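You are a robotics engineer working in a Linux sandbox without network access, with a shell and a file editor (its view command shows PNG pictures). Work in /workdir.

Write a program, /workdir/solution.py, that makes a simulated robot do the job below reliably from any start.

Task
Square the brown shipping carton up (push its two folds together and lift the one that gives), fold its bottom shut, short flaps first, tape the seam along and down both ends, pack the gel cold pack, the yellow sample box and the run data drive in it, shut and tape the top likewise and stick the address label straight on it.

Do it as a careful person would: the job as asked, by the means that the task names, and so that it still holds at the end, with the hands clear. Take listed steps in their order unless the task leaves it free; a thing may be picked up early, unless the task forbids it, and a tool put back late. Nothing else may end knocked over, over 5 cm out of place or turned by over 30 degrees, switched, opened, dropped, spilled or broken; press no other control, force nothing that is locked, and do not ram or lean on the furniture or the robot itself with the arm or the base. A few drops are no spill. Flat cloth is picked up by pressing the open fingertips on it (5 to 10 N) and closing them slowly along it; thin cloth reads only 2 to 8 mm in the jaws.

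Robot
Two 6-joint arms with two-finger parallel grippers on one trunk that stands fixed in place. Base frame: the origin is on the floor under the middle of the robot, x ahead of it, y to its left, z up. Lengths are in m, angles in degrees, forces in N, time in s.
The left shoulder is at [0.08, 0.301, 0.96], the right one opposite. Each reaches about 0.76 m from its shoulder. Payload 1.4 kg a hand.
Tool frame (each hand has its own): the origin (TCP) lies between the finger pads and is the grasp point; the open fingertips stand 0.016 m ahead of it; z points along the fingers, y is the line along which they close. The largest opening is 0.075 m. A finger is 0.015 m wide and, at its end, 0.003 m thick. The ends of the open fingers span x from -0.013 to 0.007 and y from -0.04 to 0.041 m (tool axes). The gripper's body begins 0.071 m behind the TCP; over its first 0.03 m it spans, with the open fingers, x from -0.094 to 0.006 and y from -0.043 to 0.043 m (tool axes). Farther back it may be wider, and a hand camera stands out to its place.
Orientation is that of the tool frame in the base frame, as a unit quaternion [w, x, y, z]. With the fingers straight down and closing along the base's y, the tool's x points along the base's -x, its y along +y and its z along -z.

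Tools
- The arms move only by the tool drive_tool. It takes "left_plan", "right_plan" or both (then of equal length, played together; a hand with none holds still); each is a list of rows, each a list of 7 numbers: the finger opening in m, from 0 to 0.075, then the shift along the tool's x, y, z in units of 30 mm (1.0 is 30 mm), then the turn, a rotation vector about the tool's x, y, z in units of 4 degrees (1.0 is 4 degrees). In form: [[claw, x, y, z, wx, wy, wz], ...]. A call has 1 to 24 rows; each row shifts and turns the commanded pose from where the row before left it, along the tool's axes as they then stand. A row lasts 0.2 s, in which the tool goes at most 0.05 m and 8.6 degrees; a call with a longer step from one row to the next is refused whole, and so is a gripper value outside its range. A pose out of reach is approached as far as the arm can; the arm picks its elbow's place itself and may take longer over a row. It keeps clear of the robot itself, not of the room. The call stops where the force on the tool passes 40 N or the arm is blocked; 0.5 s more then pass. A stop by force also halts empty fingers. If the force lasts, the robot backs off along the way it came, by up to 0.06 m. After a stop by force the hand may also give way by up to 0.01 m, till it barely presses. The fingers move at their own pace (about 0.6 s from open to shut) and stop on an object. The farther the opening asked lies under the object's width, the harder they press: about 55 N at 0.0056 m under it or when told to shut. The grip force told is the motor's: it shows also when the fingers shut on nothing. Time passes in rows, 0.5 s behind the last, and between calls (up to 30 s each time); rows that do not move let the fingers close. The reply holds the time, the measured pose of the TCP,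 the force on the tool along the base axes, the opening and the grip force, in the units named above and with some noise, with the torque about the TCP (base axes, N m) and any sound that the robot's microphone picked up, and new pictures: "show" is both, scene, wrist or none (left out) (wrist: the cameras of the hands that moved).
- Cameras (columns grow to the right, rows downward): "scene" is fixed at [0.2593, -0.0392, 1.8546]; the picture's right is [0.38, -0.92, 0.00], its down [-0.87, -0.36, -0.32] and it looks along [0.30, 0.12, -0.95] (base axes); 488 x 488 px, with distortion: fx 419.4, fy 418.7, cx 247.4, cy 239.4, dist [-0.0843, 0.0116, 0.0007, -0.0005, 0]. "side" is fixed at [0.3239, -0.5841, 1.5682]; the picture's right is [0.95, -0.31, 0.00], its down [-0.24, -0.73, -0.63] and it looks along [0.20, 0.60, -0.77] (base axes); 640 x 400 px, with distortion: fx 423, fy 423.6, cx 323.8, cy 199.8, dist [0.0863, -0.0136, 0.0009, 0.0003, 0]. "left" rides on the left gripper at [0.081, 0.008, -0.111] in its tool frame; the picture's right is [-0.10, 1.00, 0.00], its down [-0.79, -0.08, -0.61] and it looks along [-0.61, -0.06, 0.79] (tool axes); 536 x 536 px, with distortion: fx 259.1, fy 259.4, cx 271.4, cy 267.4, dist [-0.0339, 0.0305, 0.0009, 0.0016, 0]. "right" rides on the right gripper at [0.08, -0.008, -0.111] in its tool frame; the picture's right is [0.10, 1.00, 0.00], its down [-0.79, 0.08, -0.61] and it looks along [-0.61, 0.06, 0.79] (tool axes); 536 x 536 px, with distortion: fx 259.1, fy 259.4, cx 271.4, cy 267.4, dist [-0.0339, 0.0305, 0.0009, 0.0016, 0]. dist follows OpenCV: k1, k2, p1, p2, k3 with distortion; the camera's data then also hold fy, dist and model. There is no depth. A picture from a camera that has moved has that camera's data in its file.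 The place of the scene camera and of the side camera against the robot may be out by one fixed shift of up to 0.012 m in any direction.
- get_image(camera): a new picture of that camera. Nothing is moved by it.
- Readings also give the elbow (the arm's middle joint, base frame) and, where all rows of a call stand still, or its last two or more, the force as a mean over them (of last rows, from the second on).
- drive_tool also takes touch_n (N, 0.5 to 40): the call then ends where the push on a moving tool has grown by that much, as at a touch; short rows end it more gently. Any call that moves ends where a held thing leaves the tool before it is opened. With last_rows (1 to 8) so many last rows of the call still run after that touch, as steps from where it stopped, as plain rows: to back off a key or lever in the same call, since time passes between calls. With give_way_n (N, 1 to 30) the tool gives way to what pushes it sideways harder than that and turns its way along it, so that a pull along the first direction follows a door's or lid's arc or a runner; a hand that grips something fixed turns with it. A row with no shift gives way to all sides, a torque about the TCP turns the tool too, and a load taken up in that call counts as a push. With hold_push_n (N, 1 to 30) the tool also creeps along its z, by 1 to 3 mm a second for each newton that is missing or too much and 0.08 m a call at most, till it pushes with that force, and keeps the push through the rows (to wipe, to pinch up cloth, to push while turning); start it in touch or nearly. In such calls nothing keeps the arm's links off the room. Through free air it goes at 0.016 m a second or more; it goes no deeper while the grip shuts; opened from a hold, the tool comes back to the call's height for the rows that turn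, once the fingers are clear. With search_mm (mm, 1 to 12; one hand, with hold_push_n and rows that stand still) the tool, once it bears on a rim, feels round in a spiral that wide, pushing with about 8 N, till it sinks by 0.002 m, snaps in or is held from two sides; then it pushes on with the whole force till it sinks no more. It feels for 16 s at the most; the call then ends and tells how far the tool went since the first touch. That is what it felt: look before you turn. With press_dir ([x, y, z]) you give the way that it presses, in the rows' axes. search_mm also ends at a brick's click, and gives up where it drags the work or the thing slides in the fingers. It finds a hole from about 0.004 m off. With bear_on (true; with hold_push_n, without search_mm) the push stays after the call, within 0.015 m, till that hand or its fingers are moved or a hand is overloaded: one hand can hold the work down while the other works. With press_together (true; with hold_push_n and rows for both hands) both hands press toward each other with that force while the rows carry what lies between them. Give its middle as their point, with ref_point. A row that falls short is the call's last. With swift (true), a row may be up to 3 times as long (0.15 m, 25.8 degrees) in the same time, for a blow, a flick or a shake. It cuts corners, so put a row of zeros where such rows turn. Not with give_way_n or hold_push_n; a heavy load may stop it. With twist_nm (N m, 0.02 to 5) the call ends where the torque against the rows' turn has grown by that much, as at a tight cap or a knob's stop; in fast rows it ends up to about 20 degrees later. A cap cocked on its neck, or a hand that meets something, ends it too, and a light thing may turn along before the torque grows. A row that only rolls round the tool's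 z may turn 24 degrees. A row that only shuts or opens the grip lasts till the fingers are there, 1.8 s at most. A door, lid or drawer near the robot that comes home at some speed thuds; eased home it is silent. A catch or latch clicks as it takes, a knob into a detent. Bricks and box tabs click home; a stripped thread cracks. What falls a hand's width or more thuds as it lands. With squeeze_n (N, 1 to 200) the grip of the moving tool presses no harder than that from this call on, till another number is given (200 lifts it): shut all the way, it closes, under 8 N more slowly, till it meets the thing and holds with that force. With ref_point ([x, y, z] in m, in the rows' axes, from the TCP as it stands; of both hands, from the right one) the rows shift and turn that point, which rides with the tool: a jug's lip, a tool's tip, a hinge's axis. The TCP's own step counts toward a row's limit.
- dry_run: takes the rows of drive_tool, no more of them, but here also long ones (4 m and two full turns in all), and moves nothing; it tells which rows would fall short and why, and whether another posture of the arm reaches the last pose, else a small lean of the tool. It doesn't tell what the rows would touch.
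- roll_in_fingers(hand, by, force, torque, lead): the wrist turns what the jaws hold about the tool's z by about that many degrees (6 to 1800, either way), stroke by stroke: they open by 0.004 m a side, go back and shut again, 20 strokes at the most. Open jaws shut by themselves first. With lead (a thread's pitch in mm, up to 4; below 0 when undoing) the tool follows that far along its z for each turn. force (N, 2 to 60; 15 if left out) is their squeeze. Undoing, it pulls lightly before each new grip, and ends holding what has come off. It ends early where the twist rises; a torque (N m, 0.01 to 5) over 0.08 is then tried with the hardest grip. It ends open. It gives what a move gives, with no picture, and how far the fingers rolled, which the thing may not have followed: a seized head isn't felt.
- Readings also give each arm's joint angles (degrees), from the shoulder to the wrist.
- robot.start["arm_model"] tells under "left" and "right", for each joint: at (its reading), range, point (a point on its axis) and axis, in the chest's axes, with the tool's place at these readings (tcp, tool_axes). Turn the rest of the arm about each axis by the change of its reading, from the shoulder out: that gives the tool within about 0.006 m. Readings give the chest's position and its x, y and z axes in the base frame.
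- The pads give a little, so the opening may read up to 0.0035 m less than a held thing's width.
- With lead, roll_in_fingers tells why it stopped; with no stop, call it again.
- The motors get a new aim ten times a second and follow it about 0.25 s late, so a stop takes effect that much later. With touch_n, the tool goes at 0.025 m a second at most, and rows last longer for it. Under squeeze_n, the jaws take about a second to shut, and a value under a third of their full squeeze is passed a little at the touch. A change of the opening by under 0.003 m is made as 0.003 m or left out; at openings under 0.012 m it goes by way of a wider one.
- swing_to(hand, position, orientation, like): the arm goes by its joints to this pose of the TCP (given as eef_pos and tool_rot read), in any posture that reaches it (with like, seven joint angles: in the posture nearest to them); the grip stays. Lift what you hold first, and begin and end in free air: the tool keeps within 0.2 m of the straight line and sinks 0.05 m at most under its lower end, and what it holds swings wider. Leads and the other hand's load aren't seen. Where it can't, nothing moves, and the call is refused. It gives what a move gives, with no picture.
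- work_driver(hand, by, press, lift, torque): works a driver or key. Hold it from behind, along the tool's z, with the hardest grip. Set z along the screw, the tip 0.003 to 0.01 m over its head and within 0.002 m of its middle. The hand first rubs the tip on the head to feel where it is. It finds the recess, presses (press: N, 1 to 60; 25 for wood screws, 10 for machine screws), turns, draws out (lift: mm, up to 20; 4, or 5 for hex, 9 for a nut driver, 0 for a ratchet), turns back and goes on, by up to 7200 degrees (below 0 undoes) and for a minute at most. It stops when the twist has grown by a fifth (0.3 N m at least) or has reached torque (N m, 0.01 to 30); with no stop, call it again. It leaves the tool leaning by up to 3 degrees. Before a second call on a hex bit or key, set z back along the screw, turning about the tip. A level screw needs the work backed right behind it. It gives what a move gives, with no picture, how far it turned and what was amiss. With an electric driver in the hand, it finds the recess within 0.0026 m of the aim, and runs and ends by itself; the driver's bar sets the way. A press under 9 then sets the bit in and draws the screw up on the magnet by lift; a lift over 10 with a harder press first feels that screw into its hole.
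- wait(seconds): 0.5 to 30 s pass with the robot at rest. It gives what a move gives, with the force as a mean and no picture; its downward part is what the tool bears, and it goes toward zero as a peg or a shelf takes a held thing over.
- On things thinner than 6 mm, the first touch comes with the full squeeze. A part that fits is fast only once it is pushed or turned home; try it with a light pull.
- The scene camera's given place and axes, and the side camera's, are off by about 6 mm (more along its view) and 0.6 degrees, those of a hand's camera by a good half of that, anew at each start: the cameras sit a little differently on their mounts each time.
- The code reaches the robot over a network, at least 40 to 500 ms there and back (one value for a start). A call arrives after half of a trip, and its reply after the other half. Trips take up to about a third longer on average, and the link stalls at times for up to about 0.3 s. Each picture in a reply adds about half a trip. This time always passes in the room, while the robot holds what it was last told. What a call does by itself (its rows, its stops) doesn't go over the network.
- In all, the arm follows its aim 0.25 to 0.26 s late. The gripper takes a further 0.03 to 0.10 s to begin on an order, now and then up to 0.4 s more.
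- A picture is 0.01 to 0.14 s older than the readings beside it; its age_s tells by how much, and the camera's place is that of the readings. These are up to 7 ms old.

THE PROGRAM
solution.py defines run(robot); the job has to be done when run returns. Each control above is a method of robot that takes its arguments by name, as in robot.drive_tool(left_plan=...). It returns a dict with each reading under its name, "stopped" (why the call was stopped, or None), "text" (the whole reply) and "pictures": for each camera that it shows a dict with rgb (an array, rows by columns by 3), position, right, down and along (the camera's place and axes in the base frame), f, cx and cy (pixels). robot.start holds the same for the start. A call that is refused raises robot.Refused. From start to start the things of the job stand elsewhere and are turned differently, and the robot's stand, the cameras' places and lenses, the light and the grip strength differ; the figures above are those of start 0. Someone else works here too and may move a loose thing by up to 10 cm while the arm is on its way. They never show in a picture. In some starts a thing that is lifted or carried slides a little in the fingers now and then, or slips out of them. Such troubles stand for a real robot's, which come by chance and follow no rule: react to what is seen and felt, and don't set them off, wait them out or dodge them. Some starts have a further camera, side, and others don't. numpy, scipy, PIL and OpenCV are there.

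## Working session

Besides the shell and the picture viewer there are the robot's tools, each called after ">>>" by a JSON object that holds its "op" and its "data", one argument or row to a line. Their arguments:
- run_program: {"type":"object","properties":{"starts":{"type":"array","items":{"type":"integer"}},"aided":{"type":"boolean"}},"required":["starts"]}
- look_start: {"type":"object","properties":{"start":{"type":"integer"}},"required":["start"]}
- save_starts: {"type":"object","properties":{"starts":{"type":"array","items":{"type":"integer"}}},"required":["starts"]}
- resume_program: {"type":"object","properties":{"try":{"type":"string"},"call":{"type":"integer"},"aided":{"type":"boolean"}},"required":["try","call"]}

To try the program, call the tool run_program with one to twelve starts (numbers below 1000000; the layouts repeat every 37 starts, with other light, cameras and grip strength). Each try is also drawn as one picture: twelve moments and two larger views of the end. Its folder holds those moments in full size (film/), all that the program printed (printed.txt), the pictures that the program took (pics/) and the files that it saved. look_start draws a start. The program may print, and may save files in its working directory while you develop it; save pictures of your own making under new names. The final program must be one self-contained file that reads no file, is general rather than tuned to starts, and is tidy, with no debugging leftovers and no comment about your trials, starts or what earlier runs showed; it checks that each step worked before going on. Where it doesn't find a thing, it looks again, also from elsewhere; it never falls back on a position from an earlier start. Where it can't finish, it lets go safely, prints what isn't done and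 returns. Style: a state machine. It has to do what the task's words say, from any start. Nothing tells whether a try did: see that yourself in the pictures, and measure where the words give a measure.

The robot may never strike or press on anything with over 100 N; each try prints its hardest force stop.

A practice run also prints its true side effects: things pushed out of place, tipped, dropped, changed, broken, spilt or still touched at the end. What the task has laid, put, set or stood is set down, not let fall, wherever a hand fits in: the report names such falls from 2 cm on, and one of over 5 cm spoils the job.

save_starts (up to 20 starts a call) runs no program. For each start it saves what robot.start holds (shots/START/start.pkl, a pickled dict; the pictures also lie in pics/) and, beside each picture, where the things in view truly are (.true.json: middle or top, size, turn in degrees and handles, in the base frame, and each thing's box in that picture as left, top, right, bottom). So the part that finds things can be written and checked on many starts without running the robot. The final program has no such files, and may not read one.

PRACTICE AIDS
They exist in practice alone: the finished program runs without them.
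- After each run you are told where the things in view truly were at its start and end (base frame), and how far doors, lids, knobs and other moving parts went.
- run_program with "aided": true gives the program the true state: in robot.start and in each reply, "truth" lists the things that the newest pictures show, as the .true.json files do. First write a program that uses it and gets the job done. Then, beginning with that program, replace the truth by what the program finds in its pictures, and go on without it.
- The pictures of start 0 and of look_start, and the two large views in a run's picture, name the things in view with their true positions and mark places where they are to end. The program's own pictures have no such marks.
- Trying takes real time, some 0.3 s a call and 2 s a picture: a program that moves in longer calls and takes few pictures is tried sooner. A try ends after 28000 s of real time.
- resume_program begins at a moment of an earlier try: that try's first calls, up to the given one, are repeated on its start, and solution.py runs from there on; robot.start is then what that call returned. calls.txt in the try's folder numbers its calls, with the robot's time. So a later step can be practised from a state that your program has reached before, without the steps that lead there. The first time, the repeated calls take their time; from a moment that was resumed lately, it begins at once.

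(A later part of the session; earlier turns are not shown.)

```bash
cd /workdir && cat src/rig.py src/touch.py src/carton.py
```

```text
class GiveUp(Exception):
    """The job can't be carried on."""


    """A step has to be begun anew."""


def read_pose(reply, side):
    w, x, y, z = reply[side + "_tool_rot"]
    return pose(reply[side + "_eef_pos"], Rotation.from_quat([x, y, z, w]).as_matrix())


def other_side(side):
    return SIDES[side == "left"]


def both(make):
    return {side: make(side) for side in SIDES}


def paces(A, B, step, turn):
    """In how many steps of at most this length and turn one pose is reached from the other."""
    D = inv(A) @ B
    return max(1, math.ceil(max(np.linalg.norm(D[:3, 3]) / step, angle_of(D[:3, :3]) / turn) - 1e-6))


class Arms:
    """Moves both arms through poses in the base frame, allowing for their softness and friction."""

    def __init__(self, robot, room):
        self.robot, self.room, self.reply = robot, room, robot.start
        self.told, self.sent = both(self.joints), both(lambda side: read_pose(self.reply, side))
        self.claw = both(lambda side: 0.075)
        self.tip = both(lambda side: TIP)
        self.weight = both(lambda side: (0.0, TIP))
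        self.lead = both(lambda side: np.zeros(6))
        self.trim = both(lambda side: np.zeros(6))
        self.unsure = set()
        self.heard = []

    def at(self, side):
        return fk(side, self.joints(side))

    def aimed(self, side):
        return fk(side, self.told[side])

    def force(self, side):
        return np.array(self.reply[side + "_wrist_force"], float)

    def width(self, side):
        return self.reply[side + "_grip_width"]

    def joints(self, side):
        return np.delete(self.reply[side + "_joint angles"], 2)

    def balls(self, side):
        return self.room.balls(side, self.joints(side), self.width(side))

    def point(self, side, T=None):
        """Where the working point of a hand is: the fingers' ends or the tip of what it holds."""
        return apply(self.at(side) if T is None else T, self.tip[side])

    def carry(self, side, balls=(), weight=0.0, middle=TIP, tip=TIP):
        """Note what a hand holds, in its tool frame."""
        self.room.load[side] = np.reshape(balls, (-1, 4))
        self.weight[side], self.tip[side] = (weight, middle), tip

    def call(self, name, **arguments):
        reply = getattr(self.robot, name)(**arguments)
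        self.heard += [line for line in reply["text"].split("\n") if "heard" in line]
        if name != "get_image":
            self.reply = reply
        return reply

    def past_friction(self, side, q):
        """A command, led on by the dead band of each joint in the way that the joint turns."""
        band = STICTION * (1 + 0.12 * self.weight[side][0])
        self.lead[side] = np.clip(self.lead[side] + 2 * (q - self.told[side]), -band, band)
        self.told[side] = q
        return fk(side, np.clip(q + self.lead[side], Q_LOW + vec(0, 0, 24, 0, 0, 0), Q_HIGH), AS_READ)

    def row(self, side, T):
        step, self.sent[side] = inv(self.sent[side]) @ T, T
        return [float(v) for v in (self.claw[side], *(step[:3, 3] / 0.03), *(np.degrees(rotvec(step[:3, :3])) / 4))]

    def play(self, paths, **options):
        """One row for each set of joint angles. False if the arms were stopped or fell short."""
        rows = {side: [] for side in paths}
        for i in range(max(len(path) for path in paths.values())):
            legs = {side: (self.sent[side], self.past_friction(side, path[min(i, len(path) - 1)]))
                    for side, path in paths.items()}
            count = max(paces(a, b, 0.0495, 8.5) for a, b in legs.values())
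            for side, (a, b) in legs.items():
                rows[side] += [self.row(side, blend(a, b, (k + 1) / count)) for k in range(count)]
        for first in range(0, max(map(len, rows.values())), 24):
            reply = self.call("drive_tool", **{side + "_plan": rows[side][first:first + 24] for side in rows}, **options)
            if reply["stopped"] or "out of reach" in reply["text"]:
                for side in paths:
                    self.told[side], self.sent[side] = self.joints(side), read_pose(reply, side)
                self.unsure.update(SIDES)
                return False
        return True

    def braced(self, side, q, force=(0, 0, 0)):
        """What to tell the soft joints so that they stand at q with their load, the working point pushing with a force."""
        (weight, middle), T = self.weight[side], fk(side, q)
        loads = [(np.asarray(force, float), self.point(side, T)), (weight * UP, apply(T, middle))]
        wrench = sum(np.r_[f, np.cross(p - T[:3, 3], f)] for f, p in loads)
        return q + self.trim[side] + np.degrees(jacobian(side, q).T @ wrench / STIFFNESS)

    def command(self, side, T, force=(0, 0, 0)):
        return fk(side, self.braced(side, ik(side, T)[0], force))

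    def move(self, targets, step=0.02, turn=6.0, **options):
        """Straight through a pose or a list of poses for each hand, keeping pace; a pose may come with a force."""
        stages = {side: [self.command(side, *(t if isinstance(t, tuple) else (t,))) for t in (T if isinstance(T, list) else [T])]
                  for side, T in targets.items()}
        paths = {side: [self.aimed(side)] for side in stages}
        for i in range(max(len(poses) for poses in stages.values())):
            legs = {side: (paths[side][-1], poses[min(i, len(poses) - 1)]) for side, poses in stages.items()}
            count = max(paces(a, b, step, turn) for a, b in legs.values())
            for side, (a, b) in legs.items():
                paths[side] += [blend(a, b, (k + 1) / count) for k in range(count)]
        arrived = self.play({side: ik_rows(side, np.array(path[1:]))[0] for side, path in paths.items()}, **options)
        if not arrived and any(words in self.reply["text"] for words in ("passed its limit", "was blocked")):
            raise Again("a hand met something hard")
        return arrived

    def left_over(self, targets):
        return {side: self.point(side, T) - self.point(side) for side, T in targets.items()}

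    def settle(self, targets, within=0.003, tries=2):
        """In free air, bring the hands to these poses as the readings have them."""
        self.move(targets)
        for _ in range(tries):
            astray = {side: targets[side] for side, v in self.left_over(targets).items() if np.linalg.norm(v) > within}
            if not astray:
                break
            for side, T in astray.items():
                self.trim[side] += 0.8 * np.clip(ik(side, T)[0] - self.joints(side), -3, 3)
            self.move(astray)

    def spring(self, side):
        """The force with which the working point bears on things, judged by how far the joints lag."""
        q = self.joints(side)
        free = self.braced(side, q)
        give = np.array([self.braced(side, q, f) - free for f in np.eye(3)]) / STICTION
        return np.linalg.solve(give @ give.T + 0.005 * np.eye(3), give @ ((self.told[side] - free) / STICTION))

    def softness(self, side, way):
        """How far the working point yields along a way for each newton."""
        q = self.joints(side)
        return np.radians(self.braced(side, q, way) - self.braced(side, q)) ** 2 @ STIFFNESS

    def push(self, targets, ways, least, most, step=0.012):
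        """Toward a pose for each hand, its push along a way kept between two forces. Gives the way left to go."""
        stages = {}
        for side, T in targets.items():
            way = unit(ways[side])
            push, soft = np.clip(self.spring(side) @ way, least, most), self.softness(side, way)
            ahead = self.left_over(targets)[side] @ way
            stages[side] = moved(T, way * (np.clip(ahead, (least - push) * soft, (most - push) * soft) - ahead)), push * way
        self.move(stages, step)
        return {side: v @ unit(ways[side]) for side, v in self.left_over(targets).items()}

    def follow(self, targets, most):
        """To a pose for each hand, keeping up the force that it meets, to a limit. Gives the longest way left."""
        forces = {side: self.spring(side) for side in targets}
        self.move({side: (targets[side], f * min(1, most / (np.linalg.norm(f) + 1e-9))) for side, f in forces.items()}, 0.012)
        return max(np.linalg.norm(v) for v in self.left_over(targets).values())

    def relax(self, *sides):
        self.move({side: self.at(side) for side in sides}, 0.012)

    def hold(self, seconds):
        self.call("wait", seconds=max(0.5, seconds))

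    def grip(self, side, opening, **options):
        self.claw[side] = opening
        return self.play({side: [self.told[side]]}, **options)

    def anchor(self, side):
        """After a stop the commanded pose is known only roughly: set it afresh, in free air."""
        q = np.clip(ik(side, self.sent[side], AS_READ)[0], Q_LOW + 1, Q_HIGH - 1)
        T = fk(side, q, AS_READ)
        x, y, z, w = Rotation.from_matrix(T[:3, :3]).as_quat()
        try:
            self.call("swing_to", hand=side, position=T[:3, 3].tolist(), orientation=[w, x, y, z],
                      like=np.insert(q, 2, 0).tolist())
        except self.robot.Refused:
            return
        self.sent[side] = T
        self.unsure.discard(side)

    def route(self, side, goal, speed):
        start = np.clip(self.joints(side), Q_LOW, Q_HIGH)
        opening = max(self.claw[side], self.width(side))
        nodes = self.room.route(side, start, ik(side, goal)[0], opening, self.balls(other_side(side)))
        if nodes is None:
            return None
        Q = np.vstack([np.linspace(a, b, int(np.abs(b - a).max() / 0.5) + 2) for a, b in zip(nodes, nodes[1:])])
        T = arm_points(side, Q)[4]
        turns = np.degrees(np.linalg.norm(rotvec(T[1:, :3, :3] @ T[:-1, :3, :3].transpose(0, 2, 1)), axis=1))
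        effort = np.maximum.reduce([np.linalg.norm(np.diff(T[:, :3, 3], axis=0), axis=1) / 0.042, turns / 7.2,
                                    np.abs(np.diff(Q, axis=0)).max(1) / 10])
        gone = np.r_[0, np.cumsum(effort * (1 + 0.1 * self.weight[side][0]) / speed + 1e-9)]
        strides = np.minimum(1, 0.3 * np.arange(math.ceil(gone[-1] + 1.2), 0, -1))
        marks = gone[-1] * np.cumsum(strides) / strides.sum()
        return np.column_stack([np.interp(marks, gone, Q[:, j]) for j in range(6)])

    def go(self, targets, speed=1.0):
        """Through free air to a pose for each hand, round whatever is in the way."""
        targets, stops = dict(targets), 0
        while targets:
            routes = {side: self.route(side, T, speed) for side, T in targets.items()}
            routes = {side: Q for side, Q in routes.items() if Q is not None}
            if not routes:
                raise GiveUp("there is no free way for the %s arm" % " or ".join(targets))
            if len(routes) == 2:
                count = max(len(Q) for Q in routes.values())
                left, right = (routes[side][np.minimum(np.arange(count), len(routes[side]) - 1)] for side in SIDES)
                moving = self.room.balls("right", right, self.claw["right"])
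                if self.room.clearance("left", left, self.claw["left"], moving, skip=("",)).min() < 0.02 or stops:
                    del routes[SIDES[stops - 1]]
            for side in routes:
                self.trim[side] = np.zeros(6)
            arrived = self.play({side: [self.braced(side, q) for q in Q] for side, Q in routes.items()})
            if not arrived and any(paces(self.at(side), targets[side], 0.02, 6) > 1 for side in routes):
                stops, speed = stops + 1, speed * 0.6
                if stops == 3:
                    raise Again("an arm was stopped on its way")
                continue
            for side in routes:
                del targets[side]
                if side in self.unsure:
                    self.anchor(side)


TIP_CORNERS = np.array([(x, y, 0.016) for x in (-0.009, 0.006) for y in (-0.003, 0.003)])
ATTITUDES = np.array([aim(yaw, pitch) @ rz(roll) for pitch in range(0, 101, 10)
                      for yaw in np.arange(-180, 180, 12 / max(sin(pitch), 1 / 30)) for roll in range(0, 360, 20)])


def poses(points, R):
    T = np.tile(np.eye(4), (len(R), 1, 1))
    T[:, :3, :3], T[:, :3, 3] = R, points
    return T


def touching(R, point, normal):
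    """Tool poses, one for each orientation, that have the foremost corner of the shut fingers on a surface."""
    corners = TIP_CORNERS @ R.transpose(0, 2, 1)
    depth = -corners @ normal
    weight = np.exp((depth - depth.max(1, keepdims=True)) / 0.001)
    return poses(point - (corners * weight[..., None]).sum(1) / weight.sum(1, keepdims=True), R)


class Touch:
    """A place for the fingertips on a surface, with the carton's blocks then and how the hand has turned by then."""

    def __init__(self, point, normal, blocks=None, turn=np.eye(3)):
        self.point, self.normal, self.blocks, self.turn = point, unit(normal), blocks, turn

    def off(self, gap):
        return Touch(self.point + gap * self.normal, self.normal, self.blocks, self.turn)

    def poses(self, R):
        return touching(self.turn @ R, self.point, self.normal)

    def pose(self, R):
        return self.poses(R[None])[0]

    def pressed(self, R, push, lift=0.0):
        return self.pose(R), lift * UP - push * self.normal


def rate(room, side, stacks, opening, blocks=None, others=None, touch=("carton",), skip=()):
    """For each candidate, how well the arm takes all of its poses: 1 with ample reach and room, below 0 not at all."""
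    kept = room.blocks
    solved = [ik_rows(side, T) for T in stacks]
    value = np.min([margin for _, margin in solved], 0) / 15
    for i, (Q, _) in enumerate(solved):
        alive = value > min(0.0, value.max() - 0.3)
        if blocks and blocks[i]:
            room.swap("carton", blocks[i])
        gap = room.clearance(side, Q[alive], opening, others[i] if others else None, skip, touch)
        value[alive] = np.minimum(value[alive], gap / 0.02)
        value[~alive] -= 1
    room.blocks = kept
    return np.minimum(value, 1)


def anyhow(x, y, z):
    return z > -0.1


def to_the_last(x, y, z):
    """At the last touch the slanting backs of the fingers are still clear of the surface."""
    return (z > -0.1) & (z[-1] > np.maximum(-x[-1], 0) + 0.22)


def end_on(x, y, z):
    """The soft ends of the fingers bear: they take card along, but creep under a lasting load."""
    return (z > 0.7) & (np.abs(y) < 0.2)


def cornered(x, y, z):
    """A hard corner of a finger bears: it has less friction, but doesn't creep."""
    return (np.abs(y) > 0.9 * z) & (np.abs(y) < 1.38 * z) & (np.abs(x) > 0.2)


def candidates(room, side, touches, now, manner, others=None):
    """The orientations in which the shut fingers best follow these touches, best first, with ratings and likings."""
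    facing = np.array([-t.normal @ t.turn @ ATTITUDES for t in touches])
    usable = manner(*facing.transpose(2, 0, 1)).all(0)
    R, square = ATTITUDES[usable], facing[:, usable, 2].min(0)
    value = rate(room, side, [t.poses(R) for t in touches], 0.0, [t.blocks for t in touches], others, ("carton", "table"))
    liking = 0.6 * np.minimum(square, 0.7) + 0.05 * np.einsum("nij,ij->n", R, now)
    order = np.argsort(-value - liking)
    kept = np.r_[order[:16], order[16:80:4], order[80:272:12]]
    return R[kept], value[kept], liking[kept]


def attitudes(arms, touches, manner=anyhow):
    """An orientation for each hand, with the two arms clear of each other, and their rating."""
    R, value, liking = zip(*(candidates(arms.room, side, touches[side], arms.at(side)[:3, :3], manner) for side in SIDES))
    value = np.minimum.outer(*value)
    for pair in zip(*(touches[side] for side in SIDES)):
        (a, a_radii), (b, b_radii) = (shy(arms.room.balls(side, ik_rows(side, touch.poses(some))[0], 0.0))
                                      for side, touch, some in zip(SIDES, pair, R))
        gaps = apart((np.repeat(a, len(b), 0), a_radii), (np.tile(b, (len(a), 1, 1)), b_radii))
        value = np.minimum(value, gaps.reshape(value.shape) / 0.02)
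    i, j = np.unravel_index(np.argmax(1.5 * value + np.add.outer(*liking)), value.shape)
    return {"left": R[0][i], "right": R[1][j]}, value[i, j]


def best_spot(spots, limits, costs, rating, patience=45):
    """The spot whose rating less its cost is highest, and that rating. Ratings take time; each is capped by its limit."""
    bounds, rated = np.minimum(limits, 0.8), {}
    for _ in range(patience):
        i = np.argmax(bounds - costs)
        if i in rated:
            break
        value = rating(spots[i])
        rated[i] = min(value, limits[i])
        bounds = np.minimum(bounds, max(value, -1) + np.linalg.norm((spots - spots[i]) / (0.04, 0.03, 10), axis=1))
    i = max(rated, key=lambda i: min(rated[i], 0.8) - costs[i])
    return spots[i], rated[i]


def grid(*ranges):
    return np.stack(np.meshgrid(*ranges), -1).reshape(-1, len(ranges)).astype(float)


FLAP, TOP, END = 0.085, 0.0525, 0.124
SHORT, LONG = {"left": 1, "right": 3}, {"left": 0, "right": 2}


def hinge(k):
    """Frame of an upper flap's crease (x outward, z up): k counts the walls round, the even ones being long."""
    return pose((0, 0, 0), rz(90 * k)) @ pose((0.122, 0, 0.047) if k % 2 else (0.087, 0, 0.0505))


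def on_wall(k, height, along=0.0):
    """A point on the outside of a wall of the standing carton, and the wall's normal."""
    H = hinge(k)
    return apply(H, (0.002, along, height - H[2, 3])), H[:3, 0]


def on_flap(k, angle, radius):
    F = hinge(k) @ pose((0, 0, 0), ry(-angle))
    return apply(F, (0.002, 0, radius)), F[:3, 0]


class Carton(namedtuple("Carton", "spot angles")):
    """The carton in one of its shapes: where it is (x, y, heading) and the angles of its creases."""

    HEIGHT = 0.0

    @property
    def frame(self):
        return moved(on_table(self.spot), self.HEIGHT * UP)

    def blocks(self, frame=None):
        frame = self.frame if frame is None else frame
        return [(frame @ T, size) for T, size in self.sheets()]

    def polygons(self, inset=0.0):
        corners = np.array([(1, -1, -1), (1, 1, -1), (1, 1, 1), (1, -1, 1)])
        return np.array([apply(T, corners * (np.array(size) / 2 - inset)) for T, size in self.blocks()])

    def touch(self, point, normal, turn=np.eye(3)):
        return Touch(apply(self.frame, point), self.frame[:3, :3] @ normal, self.blocks(), turn)


class Tube(Carton):
    """Lying on its front wall, under whose middle the frame is; its one angle is 0 when flat and 90 when square."""

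    def sheets(self):
        lean = 0.172 * vec(0, -cos(self.angles[0]), sin(self.angles[0]))
        ring = vec(0, 0, 0.002) + np.outer((-1, 1, 1, -1), (0, 0.121, 0)) + np.outer((0, 0, 1, 1), lean)
        return [(pose((a + b) / 2, axes(b - a, np.cross(b - a, (1, 0, 0)))), (0.004, 0.27, np.linalg.norm(b - a)))
                for a, b in zip(ring, np.roll(ring, -1, 0))]


class Upright(Carton):
    """Standing on its shut bottom. The frame is amid the walls, y along the seam; the angles are the upper flaps'."""

    HEIGHT, LEGS = 0.0525, 0.0

    def sheets(self):
        sheets = []
        for k, angle in enumerate(self.angles):
            width, height = 0.176 if k % 2 else 0.246, 0.101 + self.LEGS
            sheets.append((hinge(k) @ pose((0, 0, -height / 2)), (0.004, width, height)))
            sheets.append((hinge(k) @ pose(ry(-angle) @ UP * FLAP / 2, ry(-angle)), (0.004, width - 0.01, FLAP)))
        return sheets


class Inverted(Upright):
    """Standing bottom up on its open top flaps."""

    HEIGHT, LEGS = 0.1355, FLAP


def card_marks(carton):
    return [("card", around(carton._replace(spot=np.zeros(3)).polygons(0.008), 3) - TABLE * UP)]


def find_carton(views, guess, span=None):
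    """A guess at the carton fitted to the pictures, and the share of its outline that they bear out."""
    def shaped(x):
        return guess._replace(spot=x[:3], angles=x[3:])

    def scene(x):
        polygons = shaped(x).polygons()
        return [(view, view.T, "card", polygons) for view in views]

    start = guess.spot if span is None else search(views, card_marks(guess), guess.spot, span, (0.025, 12))[0]
    x, _, share = fit_edges(scene, np.r_[start, guess.angles], [0.02, 0.02, 8] + [8] * len(guess.angles), (28, 16, 9, 5, 4))
    return shaped(x), share
```

```bash
cd /workdir && cat src/shaper.py
```

```text
def stations(headings):
    return grid(np.arange(0.33, 0.57, 0.01), np.arange(-0.14, 0.27, 0.01), headings)


def needs(value, what):
    log('rating', what, value) #D
    if value < -0.3:
        raise GiveUp("the arms can't reach to " + what)


class Mover:
    """Moves the carton between two fingertips."""

    def __init__(self, bench):
        self.bench, self.arms = bench, bench.arms

    def plan(self, grips, goal, lift=0.0, land=0.0, carton=None):
        """Rating of a move to a spot by way of a lift, and each hand's pose with its push at a share of the way."""
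        carton = carton or self.bench.carton

        def touch(side, share, height):
            (point, normal), way = grips[side], share * (goal - carton.spot)
            F = moved(carton._replace(spot=carton.spot + way).frame, height * UP)
            blocks = [(F @ pose(point - END * normal), (0.3, 2 * END, 0.3))] if land else carton.blocks(F)
            return Touch(apply(F, point), F[:3, :3] @ normal, blocks, rz(way[2]))

        R, value = attitudes(self.arms, both(lambda side: [touch(side, 0, 0).off(0.025), touch(side, 0, 0), touch(side, 0.5, lift),
                                                           touch(side, 1, land), touch(side, 1, land).off(0.025)]), cornered)
        return value, lambda side, share, height, push=0.0, gap=0.0: touch(side, share, height).off(gap).pressed(R[side], push, 0.6 * (height > 0))

    def convey(self, grips, goal, push, lift=0.0, land=0.0):
        """With a height to land at, the carton is given time to swing round the fingertips. It is let slip the last
        millimetres: pressed on the table, it would slide between them under the full squeeze and go askew."""
        arms, (value, hand) = self.arms, self.plan(grips, goal, lift, land)
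        needs(value, "move the carton")
        arms.claw = both(lambda side: 0.0)
        self.bench.approach(both(lambda side: hand(side, 0, 0, gap=0.03)[0]))
        arms.settle(both(lambda side: hand(side, 0, 0, gap=0.014)[0]))
        arms.move(both(lambda side: [hand(side, 0, 0), hand(side, 0, 0, push)]), 0.008)
        arms.move(both(lambda side: [hand(side, share, lift, push) for share in np.linspace(0, 1, 6)]), 0.009, 3)
        self.bench.peek('conveyed') #D
        if land:
            arms.hold(2.5)
        low = land + (0.012 if land else 0.3 * lift)
        arms.move(both(lambda side: hand(side, 1, low, push)), 0.008)
        self.bench.peek('landed') #D
        arms.move(both(lambda side: hand(side, 1, low, gap=0.004)), 0.004)
        arms.move(both(lambda side: hand(side, 1, low, gap=0.03)), 0.008)

    def station(self, rating, headings, limits=None, skip=()):
        """The spot, free and not far off, at which the standing carton is rated best."""
        spots = stations(headings)
        free = self.bench.floor_room(spots, around(plate(0.185, 0.255, 0), 6), 0.035, skip) / 0.015
        spots, free = spots[free > min(0, free.max() - 0.5)], free[free > min(0, free.max() - 0.5)]
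        costs = np.linalg.norm((spots - self.bench.carton.spot) / (1.5, 1.5, 400), axis=1)
        goal, value = best_spot(spots, free if limits is None else np.minimum(free, limits(spots)), costs, rating)
        log('station', goal, value) #D
        return goal, value

    def bring(self, rating, headings, limits=None, skip=()):
        """Move the standing carton to a station unless it is nearly as well placed already."""
        goal, best = self.station(rating, headings, limits, skip)
        for _ in range(4):
            carton = self.bench.carton
            if rating(carton.spot) > min(best, 0.8) - 0.3 and apply(inv(self.bench.brink), carton.polygons())[..., 0].min() > -0.05:
                return
            if carton.LEGS and max(carton.angles) < 45:
                self.tip(goal)
            else:
                self.hop(goal)
            self.bench.see_carton()

    def hop(self, goal):
        """Take the standing carton by its short or its long walls as far toward a spot as the arms can follow."""
        carton, lift = self.bench.carton, 0.015 if self.bench.carton.LEGS else 0.0
        hops = [(both(lambda side: on_wall(walls[side], 0.015)), carton.spot + share * (goal - carton.spot), share)
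                for walls in (SHORT, LONG) for share in (1, 0.8, 0.6, 0.4, 0.2)]
        grips, goal, _ = max(hops, key=lambda hop: 3 * min(self.plan(*hop[:2], lift)[0], 0.5) + hop[2])
        self.convey(grips, goal, 6.5, lift)
        self.bench.note_carton(carton._replace(spot=goal))

    def plan_tip(self, goal):
        """Rating and the left hand's poses for tipping the open tube on its far end by a long flap, to stand at a spot."""
        carton = self.bench.carton
        lying = isinstance(carton, Tube)
        here, there = (spot(on_table(x) @ pose((ahead, 0, 0))) for x, ahead in ((carton.spot, 0.1355 if lying else -0.088), (goal, -0.088)))
        grips = np.array([pose((0, y, 0), aim(yaw, 90, 90)) for y in (0, -0.03, 0.03) for yaw in (-30, -20, -38, -10)])

        def hand(share, tilt, lift=0.0, bend=0.0, dip=0.0, gap=0.0):
            edge = on_table(here + share * (there - here)) @ pose(lift * UP, ry(tilt))
            return edge @ pose((-0.186, 0, 0.174), ry(-bend)) @ pose((-0.07 - gap, 0, 0), ry(dip)) @ grips

        tilt, dip, raised = (0, 12, 18) if lying else (90, -15, 70)
        stacks = [hand(0, tilt, dip=dip, gap=0.05), hand(0, tilt, dip=dip), hand(0, raised, 0.005), hand(0.5, raised / 2 + 25, 0.012),
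                  hand(1, 50, 0.012), hand(1, 62), hand(1, 76, bend=6), hand(1, 90, bend=15), hand(1, 90, dip=-22, gap=0.04)]
        ratings = rate(self.bench.room, "left", stacks, 0.04, touch=(), skip=("carton",)) - np.arange(len(grips)) / 100
        return ratings.max(), [stack[ratings.argmax()] for stack in stacks]

    def tip(self, goal):
        """Till a flap is folded in, the walls would fold up under a squeeze; so the tube is moved by one flap."""
        arms, (value, path) = self.arms, self.plan_tip(goal)
        needs(value, "stand the carton up")
        self.bench.stand_aside("right")
        arms.claw["left"] = 0.045
        self.bench.approach({"left": path[0]})
        arms.settle({"left": path[0]})
        arms.move({"left": path[1]}, 0.012)
        arms.grip("left", 0.0, squeeze_n=30)
        self.bench.peek('pinched %.4f' % arms.width('left')) #D
        if arms.width("left") > 0.0005:
            arms.move({"left": path[2:-1]}, 0.014, 4)
            self.bench.note_carton(Inverted(goal, (0,) * 4))
        self.bench.peek('tipped %.4f' % arms.width('left')) #D
        arms.grip("left", 0.07, squeeze_n=200)
        arms.move({"left": arms.at("left") @ pose((0, 0, -0.05))})


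class Squarer:
    """Opens the flat carton into a square tube."""

    SQUEEZE = ((9, 0), (18, 0.003), (25, 0.006), (25, 0.014), (22, 0.024), (18, 0.04), (13, 0.06), (9, 0.09), (5, 0.12))
    DRAG = {"left": vec(-0.03, 0.05, 0.009), "right": vec(-0.03, -0.17, 0.011)}

    def __init__(self, bench):
        self.bench, self.arms = bench, bench.arms

    @staticmethod
    def finger(side, y, z, lean):
        return tip_at((0, y, z), rx(-SIGN[side] * lean) @ ry(172 - 100 * z))

    @staticmethod
    def shift(angle):
        return np.interp(angle, (48, 110), (0, 0.16))

    def arc(self, side, angle):
        """The right hand turns its wall up while the left one, just off the table, pushes the carton along under it."""
        if side == "left":
            return self.finger(side, 0.123 - self.shift(angle), 0.013, max(10, angle - 62))
        return self.finger(side, -0.121 - 0.16 * cos(angle) - self.shift(angle), 0.16 * sin(angle), 0.4 * angle - 5)

    def opened(self, x):
        return Tube(spot(on_table(x) @ pose((0, -self.shift(122), 0))), (58,))

    def ratings(self, spots):
        """How well the hands get at both folds of the flat carton at each spot."""
        keys = {"left": [self.finger("left", 0.137, 0, 10), self.arc("left", 85), self.arc("left", 122)],
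                "right": [self.finger("right", -0.307, 0, -5), self.arc("right", 80), self.arc("right", 122)]}
        values = [rate(self.bench.room, side, [frames(spots) @ T for T in keys[side]], 0.0, touch=(), skip=("table", "carton"))
                  for side in SIDES]
        free = self.bench.floor_room(spots, around(rectangle(-0.137, 0.137, -0.29, 0.12, 0), 8), 0.05)
        return np.min([*values, free / 0.015], 0)

    def make_room(self):
        spots, here = stations(range(-24, 25, 4)), self.bench.carton.spot
        goal, best = best_spot(spots, self.ratings(spots), np.linalg.norm((spots - here) / (0.8, 0.8, 200), axis=1),
                               lambda x: self.plan_bend(self.opened(x))[0])
        log('flat to', here, goal, best) #D
        for slack in (0.3, 0.55, 0.7):
            here = self.bench.carton.spot
            value = min(self.ratings(here[None])[0], self.plan_bend(self.opened(here))[0])
            if value > min(best, 0.8) - slack or (np.abs(here - goal) < (0.008, 0.008, 3)).all():
                return
            self.drag(Tube(goal, (2,)))

    def drag(self, goal):
        """Slide the flat carton under two fingertips."""
        arms, carton = self.arms, self.bench.carton
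        above = (0.03 + 0.172 * sin(carton.angles[0])) * UP
        touches = both(lambda side: [flat.touch(self.DRAG[side], UP) for flat in (goal._replace(spot=carton.spot), goal)])
        R, value = attitudes(arms, touches, end_on)
        needs(value, "move the flat carton")

        def stroke(side):
            start, end = (touch.pose(R[side]) for touch in touches[side])
            way = (end - start)[:3, 3] / (np.linalg.norm(end - start) + 0.003)
            end = moved(end, 0.003 * way)
            return [start, (start, -8 * UP), (start, 4 * way - 8 * UP), (end, 4 * way - 8 * UP), end, moved(end, above)]

        arms.claw = both(lambda side: 0.0)
        self.bench.approach(both(lambda side: moved(stroke(side)[0], above)))
        arms.move(both(stroke), 0.009)
        self.bench.note_carton(goal)
        self.bench.see_carton()

    def hand(self, side, T, inward=0.0, down=0.0):
        F = self.bench.carton.frame
        return F @ T, F[:3, :3] @ vec(0, -SIGN[side] * inward, -down)

    def open(self, vigour):
        """Push the two folds together and lift the right one; if it gives, turn its wall on past upright."""
        arms, flat = self.arms, self.bench.carton
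        gape = max(0.0, 0.172 * sin(flat.angles[0]) - 0.013)

        def at_folds(z, force=0.0, gap=0.0, rise=0.0):
            y = -0.123 - math.sqrt(0.17 ** 2 - (z + 0.006) ** 2)
            down = (0, 0) if rise else (3 + 3 * (not gap), -0.5 if z else 2.5)
            return {"left": self.hand("left", self.finger("left", 0.123 + gap, rise, 10), 0.9 * force, down[0]),
                    "right": self.hand("right", self.finger("right", y - gap, z + rise, 200 * z - 5), force, down[1])}

        arms.claw = both(lambda side: 0.0)
        self.bench.approach({side: T for side, (T, _) in at_folds(gape, 0, 0.008, 0.08).items()})
        arms.settle({side: T for side, (T, _) in at_folds(gape, 0, 0.008, 0.03).items()})
        arms.move(at_folds(gape, 0, 0.012), 0.006)
        for force, z in self.SQUEEZE:
            z += gape * (1 - z / 0.12)
            arms.move(at_folds(z, vigour * min(force, 1 / (z + 0.015))), 0.01, 2)
            self.bench.peek((force, z), False) #D
        if np.linalg.norm(arms.point("left") - arms.point("right")) < 0.4:
            self.turn_up()
        else:
            arms.move(both(lambda side: [at_folds(*stage)[side] for stage in ((0.05,), (0.005,), (0, 0, 0.012, 0.01), (0, 0, 0.012, 0.08))]), 0.01)
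        return self.bench.see_carton(self.opened(flat.spot), flat, flat._replace(angles=(30,)))

    def turn_up(self):
        arms, flat = self.arms, self.bench.carton
        arms.move({"left": self.hand("left", self.arc("left", 0), 2)}, 0.004)
        for angle in (55, 70, 85, 100, 110, 122):
            arms.move(both(lambda side: self.hand(side, self.arc(side, angle), 2.5)), 0.01, 4)
            self.bench.peek(angle, angle in (70, 122)) #D
            if np.linalg.norm(arms.spring("left")) > 18:
                break
        shift = self.shift(angle)
        back = [self.finger("right", -0.13 - 0.15 * cos(a) - shift, 0.15 * sin(a), 0.4 * angle - 5) for a in np.linspace(angle - 15, 50, 4)]
        arms.move({"right": [flat.frame @ T for T in (*back, self.finger("right", -0.27 - shift, 0.19, 30))]}, 0.012)
        arms.move({"left": [flat.frame @ moved(self.arc("left", angle), (0, 0.035, 0.015)), flat.frame @ self.finger("left", 0.19 - shift, 0.12, 30)]})
        self.bench.note_carton(self.opened(flat.spot))

    def plan_bend(self, tube):
        """The left hand pins the front wall by its flap; the right one pushes the right wall over."""
        def touch(side, angle):
            bent, normal = tube._replace(angles=(angle,)), vec(0, -sin(angle), -cos(angle))
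            if side == "left":
                return bent.touch(vec(-0.117, 0.0, 0.004), UP)
            point = vec(0, -0.121 - 0.14 * cos(angle), 0.002 + 0.14 * sin(angle)) + 0.002 * normal
            return bent.touch(point, normal, rot(tube.frame[:3, 0], -0.4 * (angle - 90)))

        start = tube.angles[0]
        R, value = attitudes(self.arms, both(lambda side: [touch(side, start).off(0.025), touch(side, start), touch(side, 135)]))
        return value, lambda side, angle, push=0.0, gap=0.0: touch(side, angle).off(gap).pressed(R[side], push)

    def bend(self):
        """Bend the walls' creases well past square, so that they spring back to it."""
        arms, start = self.arms, self.bench.carton.angles[0]
        value, hand = self.plan_bend(self.bench.carton)
        needs(value, "square the carton")
        arms.claw = both(lambda side: 0.0)
        self.bench.approach(both(lambda side: hand(side, start, gap=0.03)[0]))
        arms.settle({"left": hand("left", start, gap=0.015)[0]})
        arms.move({"left": [hand("left", start), hand("left", start, 10)]}, 0.01)
        arms.move({"right": [hand("right", angle, 3) for angle in np.linspace(start, 145, 7)]}, 0.012)
        arms.hold(np.interp(start, (70, 85), (4, 1.5)))
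        self.bench.peek('bent') #D
        arms.move({"right": [hand("right", angle, gap=0.015) for angle in (135, 120, 105, 90, 75)]}, 0.015)
        arms.move({"left": [hand("left", start), hand("left", start, gap=0.03)]}, 0.012)
        self.bench.note_carton(self.bench.carton._replace(angles=(85,)))
        return self.bench.see_carton()


class Folder:
    """Folds two opposite flaps at once, so that the pushes on the carton cancel. Angles come as (left, right)."""

    TUCK = 58

    def __init__(self, bench):
        self.bench, self.arms = bench, bench.arms

    @staticmethod
    def sprung(angle):
        """Where a flap comes to rest after it has been bent so far."""
        return np.maximum(0.72 * angle - 18, 0)

    @staticmethod
    def folded(box, walls, angles):
        bent = dict(zip(walls.values(), np.broadcast_to(angles, len(walls))))
        return box._replace(angles=[bent.get(k, angle) for k, angle in enumerate(box.angles)])

    def touch(self, box, walls, side, angle):
        radius = np.interp(angle, (0, 25, 60, 90), (0.066, 0.066, 0.06, 0.05) if walls is SHORT else (0.068, 0.073, 0.072, 0.062))
        turn = rot((box.frame @ hinge(walls[side]))[:3, 1], -0.4 * min(angle, 135))
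        return self.folded(box, walls, angle).touch(*on_flap(walls[side], angle, radius), turn)

    def plan(self, box, walls):
        angles, manner = ((0, 62, 100, 150), to_the_last) if walls is SHORT else ((0, 45, 90), anyhow)
        touches = both(lambda side: [self.touch(box, walls, side, angle) for angle in angles])
        R, value = attitudes(self.arms, both(lambda side: [touches[side][0].off(0.025), *touches[side]]), manner)

        def hands(angles, gap=0.0):
            return {side: self.touch(box, walls, side, angle).off(gap).pose(R[side]) for side, angle in zip(SIDES, angles)}

        return max(value, 3 * value if walls is SHORT else value), hands

    def bend(self, walls, hands, ends):
        """Bend flaps to their angles or till they resist, and let them spring back. Gives the angles reached."""
        arms, box = self.arms, self.bench.carton
        starts = np.take(box.angles, list(walls.values()))
        arms.settle(hands(starts, 0.012))
        spans, reached, slid = np.maximum(ends - starts, 1), starts, dict.fromkeys(walls, 0.0)
        for _ in range(6 + int(spans.max() / 7)):
            angles = starts + spans * min(1, np.min((reached + (11 if 10 < reached.min() < 50 else 14) - starts) / spans))
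            flaps = {side: box.frame[:3, :3] @ hinge(walls[side])[:3, :3] @ ry(10 - angle) for side, angle in zip(walls, angles)}
            arms.push({side: moved(T, slid[side] * flaps[side][:, 2]) for side, T in hands(angles).items()},
                      {side: -R[:, 0] for side, R in flaps.items()}, 1, 16)
            misses = {side: v @ flaps[side] for side, v in arms.left_over(hands(angles)).items()}
            slid = {side: np.clip(slid[side] + 0.6 * v[2], -0.015, 0.025) for side, v in misses.items()}
            reached = angles + np.degrees([v[0] / 0.055 for v in misses.values()])
            self.bench.peek(reached.round(), False) #D
            if (reached > ends - 3).all():
                break
        arms.hold(1.5)
        self.bench.peek('folded') #D
        way = [hands(a, 0.005) for a in np.linspace(reached, self.sprung(reached), 4)] + [hands(self.sprung(reached), 0.035)]
        arms.move({side: [stage[side] for stage in way] for side in walls})
        self.bench.note_carton(self.folded(box, walls, self.sprung(reached)))
        log('reached', reached) #D
        return reached

    def fold(self, walls, ends):
        box = self.bench.carton
        value, hands = self.plan(box, walls)
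        needs(value, "fold the flaps")
        self.arms.claw = both(lambda side: 0.0)
        self.bench.approach(hands(np.take(box.angles, list(walls.values())), 0.03))
        return self.bend(walls, hands, ends)

    def plan_tuck(self, box):
        """Rating, the left hand's pose on the goods, and the right hand's pose for an angle of its long flap."""
        room, walls = self.bench.room, {"right": LONG["right"]}
        pitches = vec(8, 0, 16, -8, 24, -16)
        pins = np.array([box.frame @ tip_at((0.034, 0.004 - pitch / 1200, -0.004), aim(-90, pitch)) for pitch in pitches])
        ratings = rate(room, "left", [pins, pose(0.15 * UP) @ pins], 0.0, skip=("carton",)) - np.arange(len(pins)) / 50
        pin, aside = pins[ratings.argmax()], box._replace(spot=spot(box.frame @ pose((0, -0.03, 0))))
        touches = [self.touch(aside, walls, "right", angle) for angle in (0, self.TUCK)]
        R, value, _ = candidates(room, "right", [touches[0].off(0.025), *touches], self.arms.at("right")[:3, :3], anyhow, [room.posed("left", pin)] * 3)

        def hands(angles, gap=0.0):
            return {"right": self.touch(aside, walls, "right", angles[0]).off(gap).pose(R[0])}

        return min(ratings.max(), value[0]), pin, hands

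    def tuck(self):
        """The goods keep the left short flap from being creased enough, and it would bar the long ones. So the left
        fingers stand on the goods and hold it down with their backs, while the right hand starts a long flap over it."""
        arms, (value, pin, hands) = self.arms, self.plan_tuck(self.bench.carton)
        needs(value, "start the long flap")
        arms.claw = both(lambda side: 0.0)
        self.bench.approach({"left": moved(pin, 0.15 * UP), **hands([0], 0.03)})
        arms.settle({"left": moved(pin, 0.085 * UP)})
        arms.move({"left": [pin, (pin, -18 * UP)]}, 0.01)
        self.bench.peek('pinned') #D
        reached = self.bend({"right": LONG["right"]}, hands, [self.TUCK])
        arms.move({"left": [pin, moved(pin, 0.15 * UP)]}, 0.015)
        return reached[0]
```

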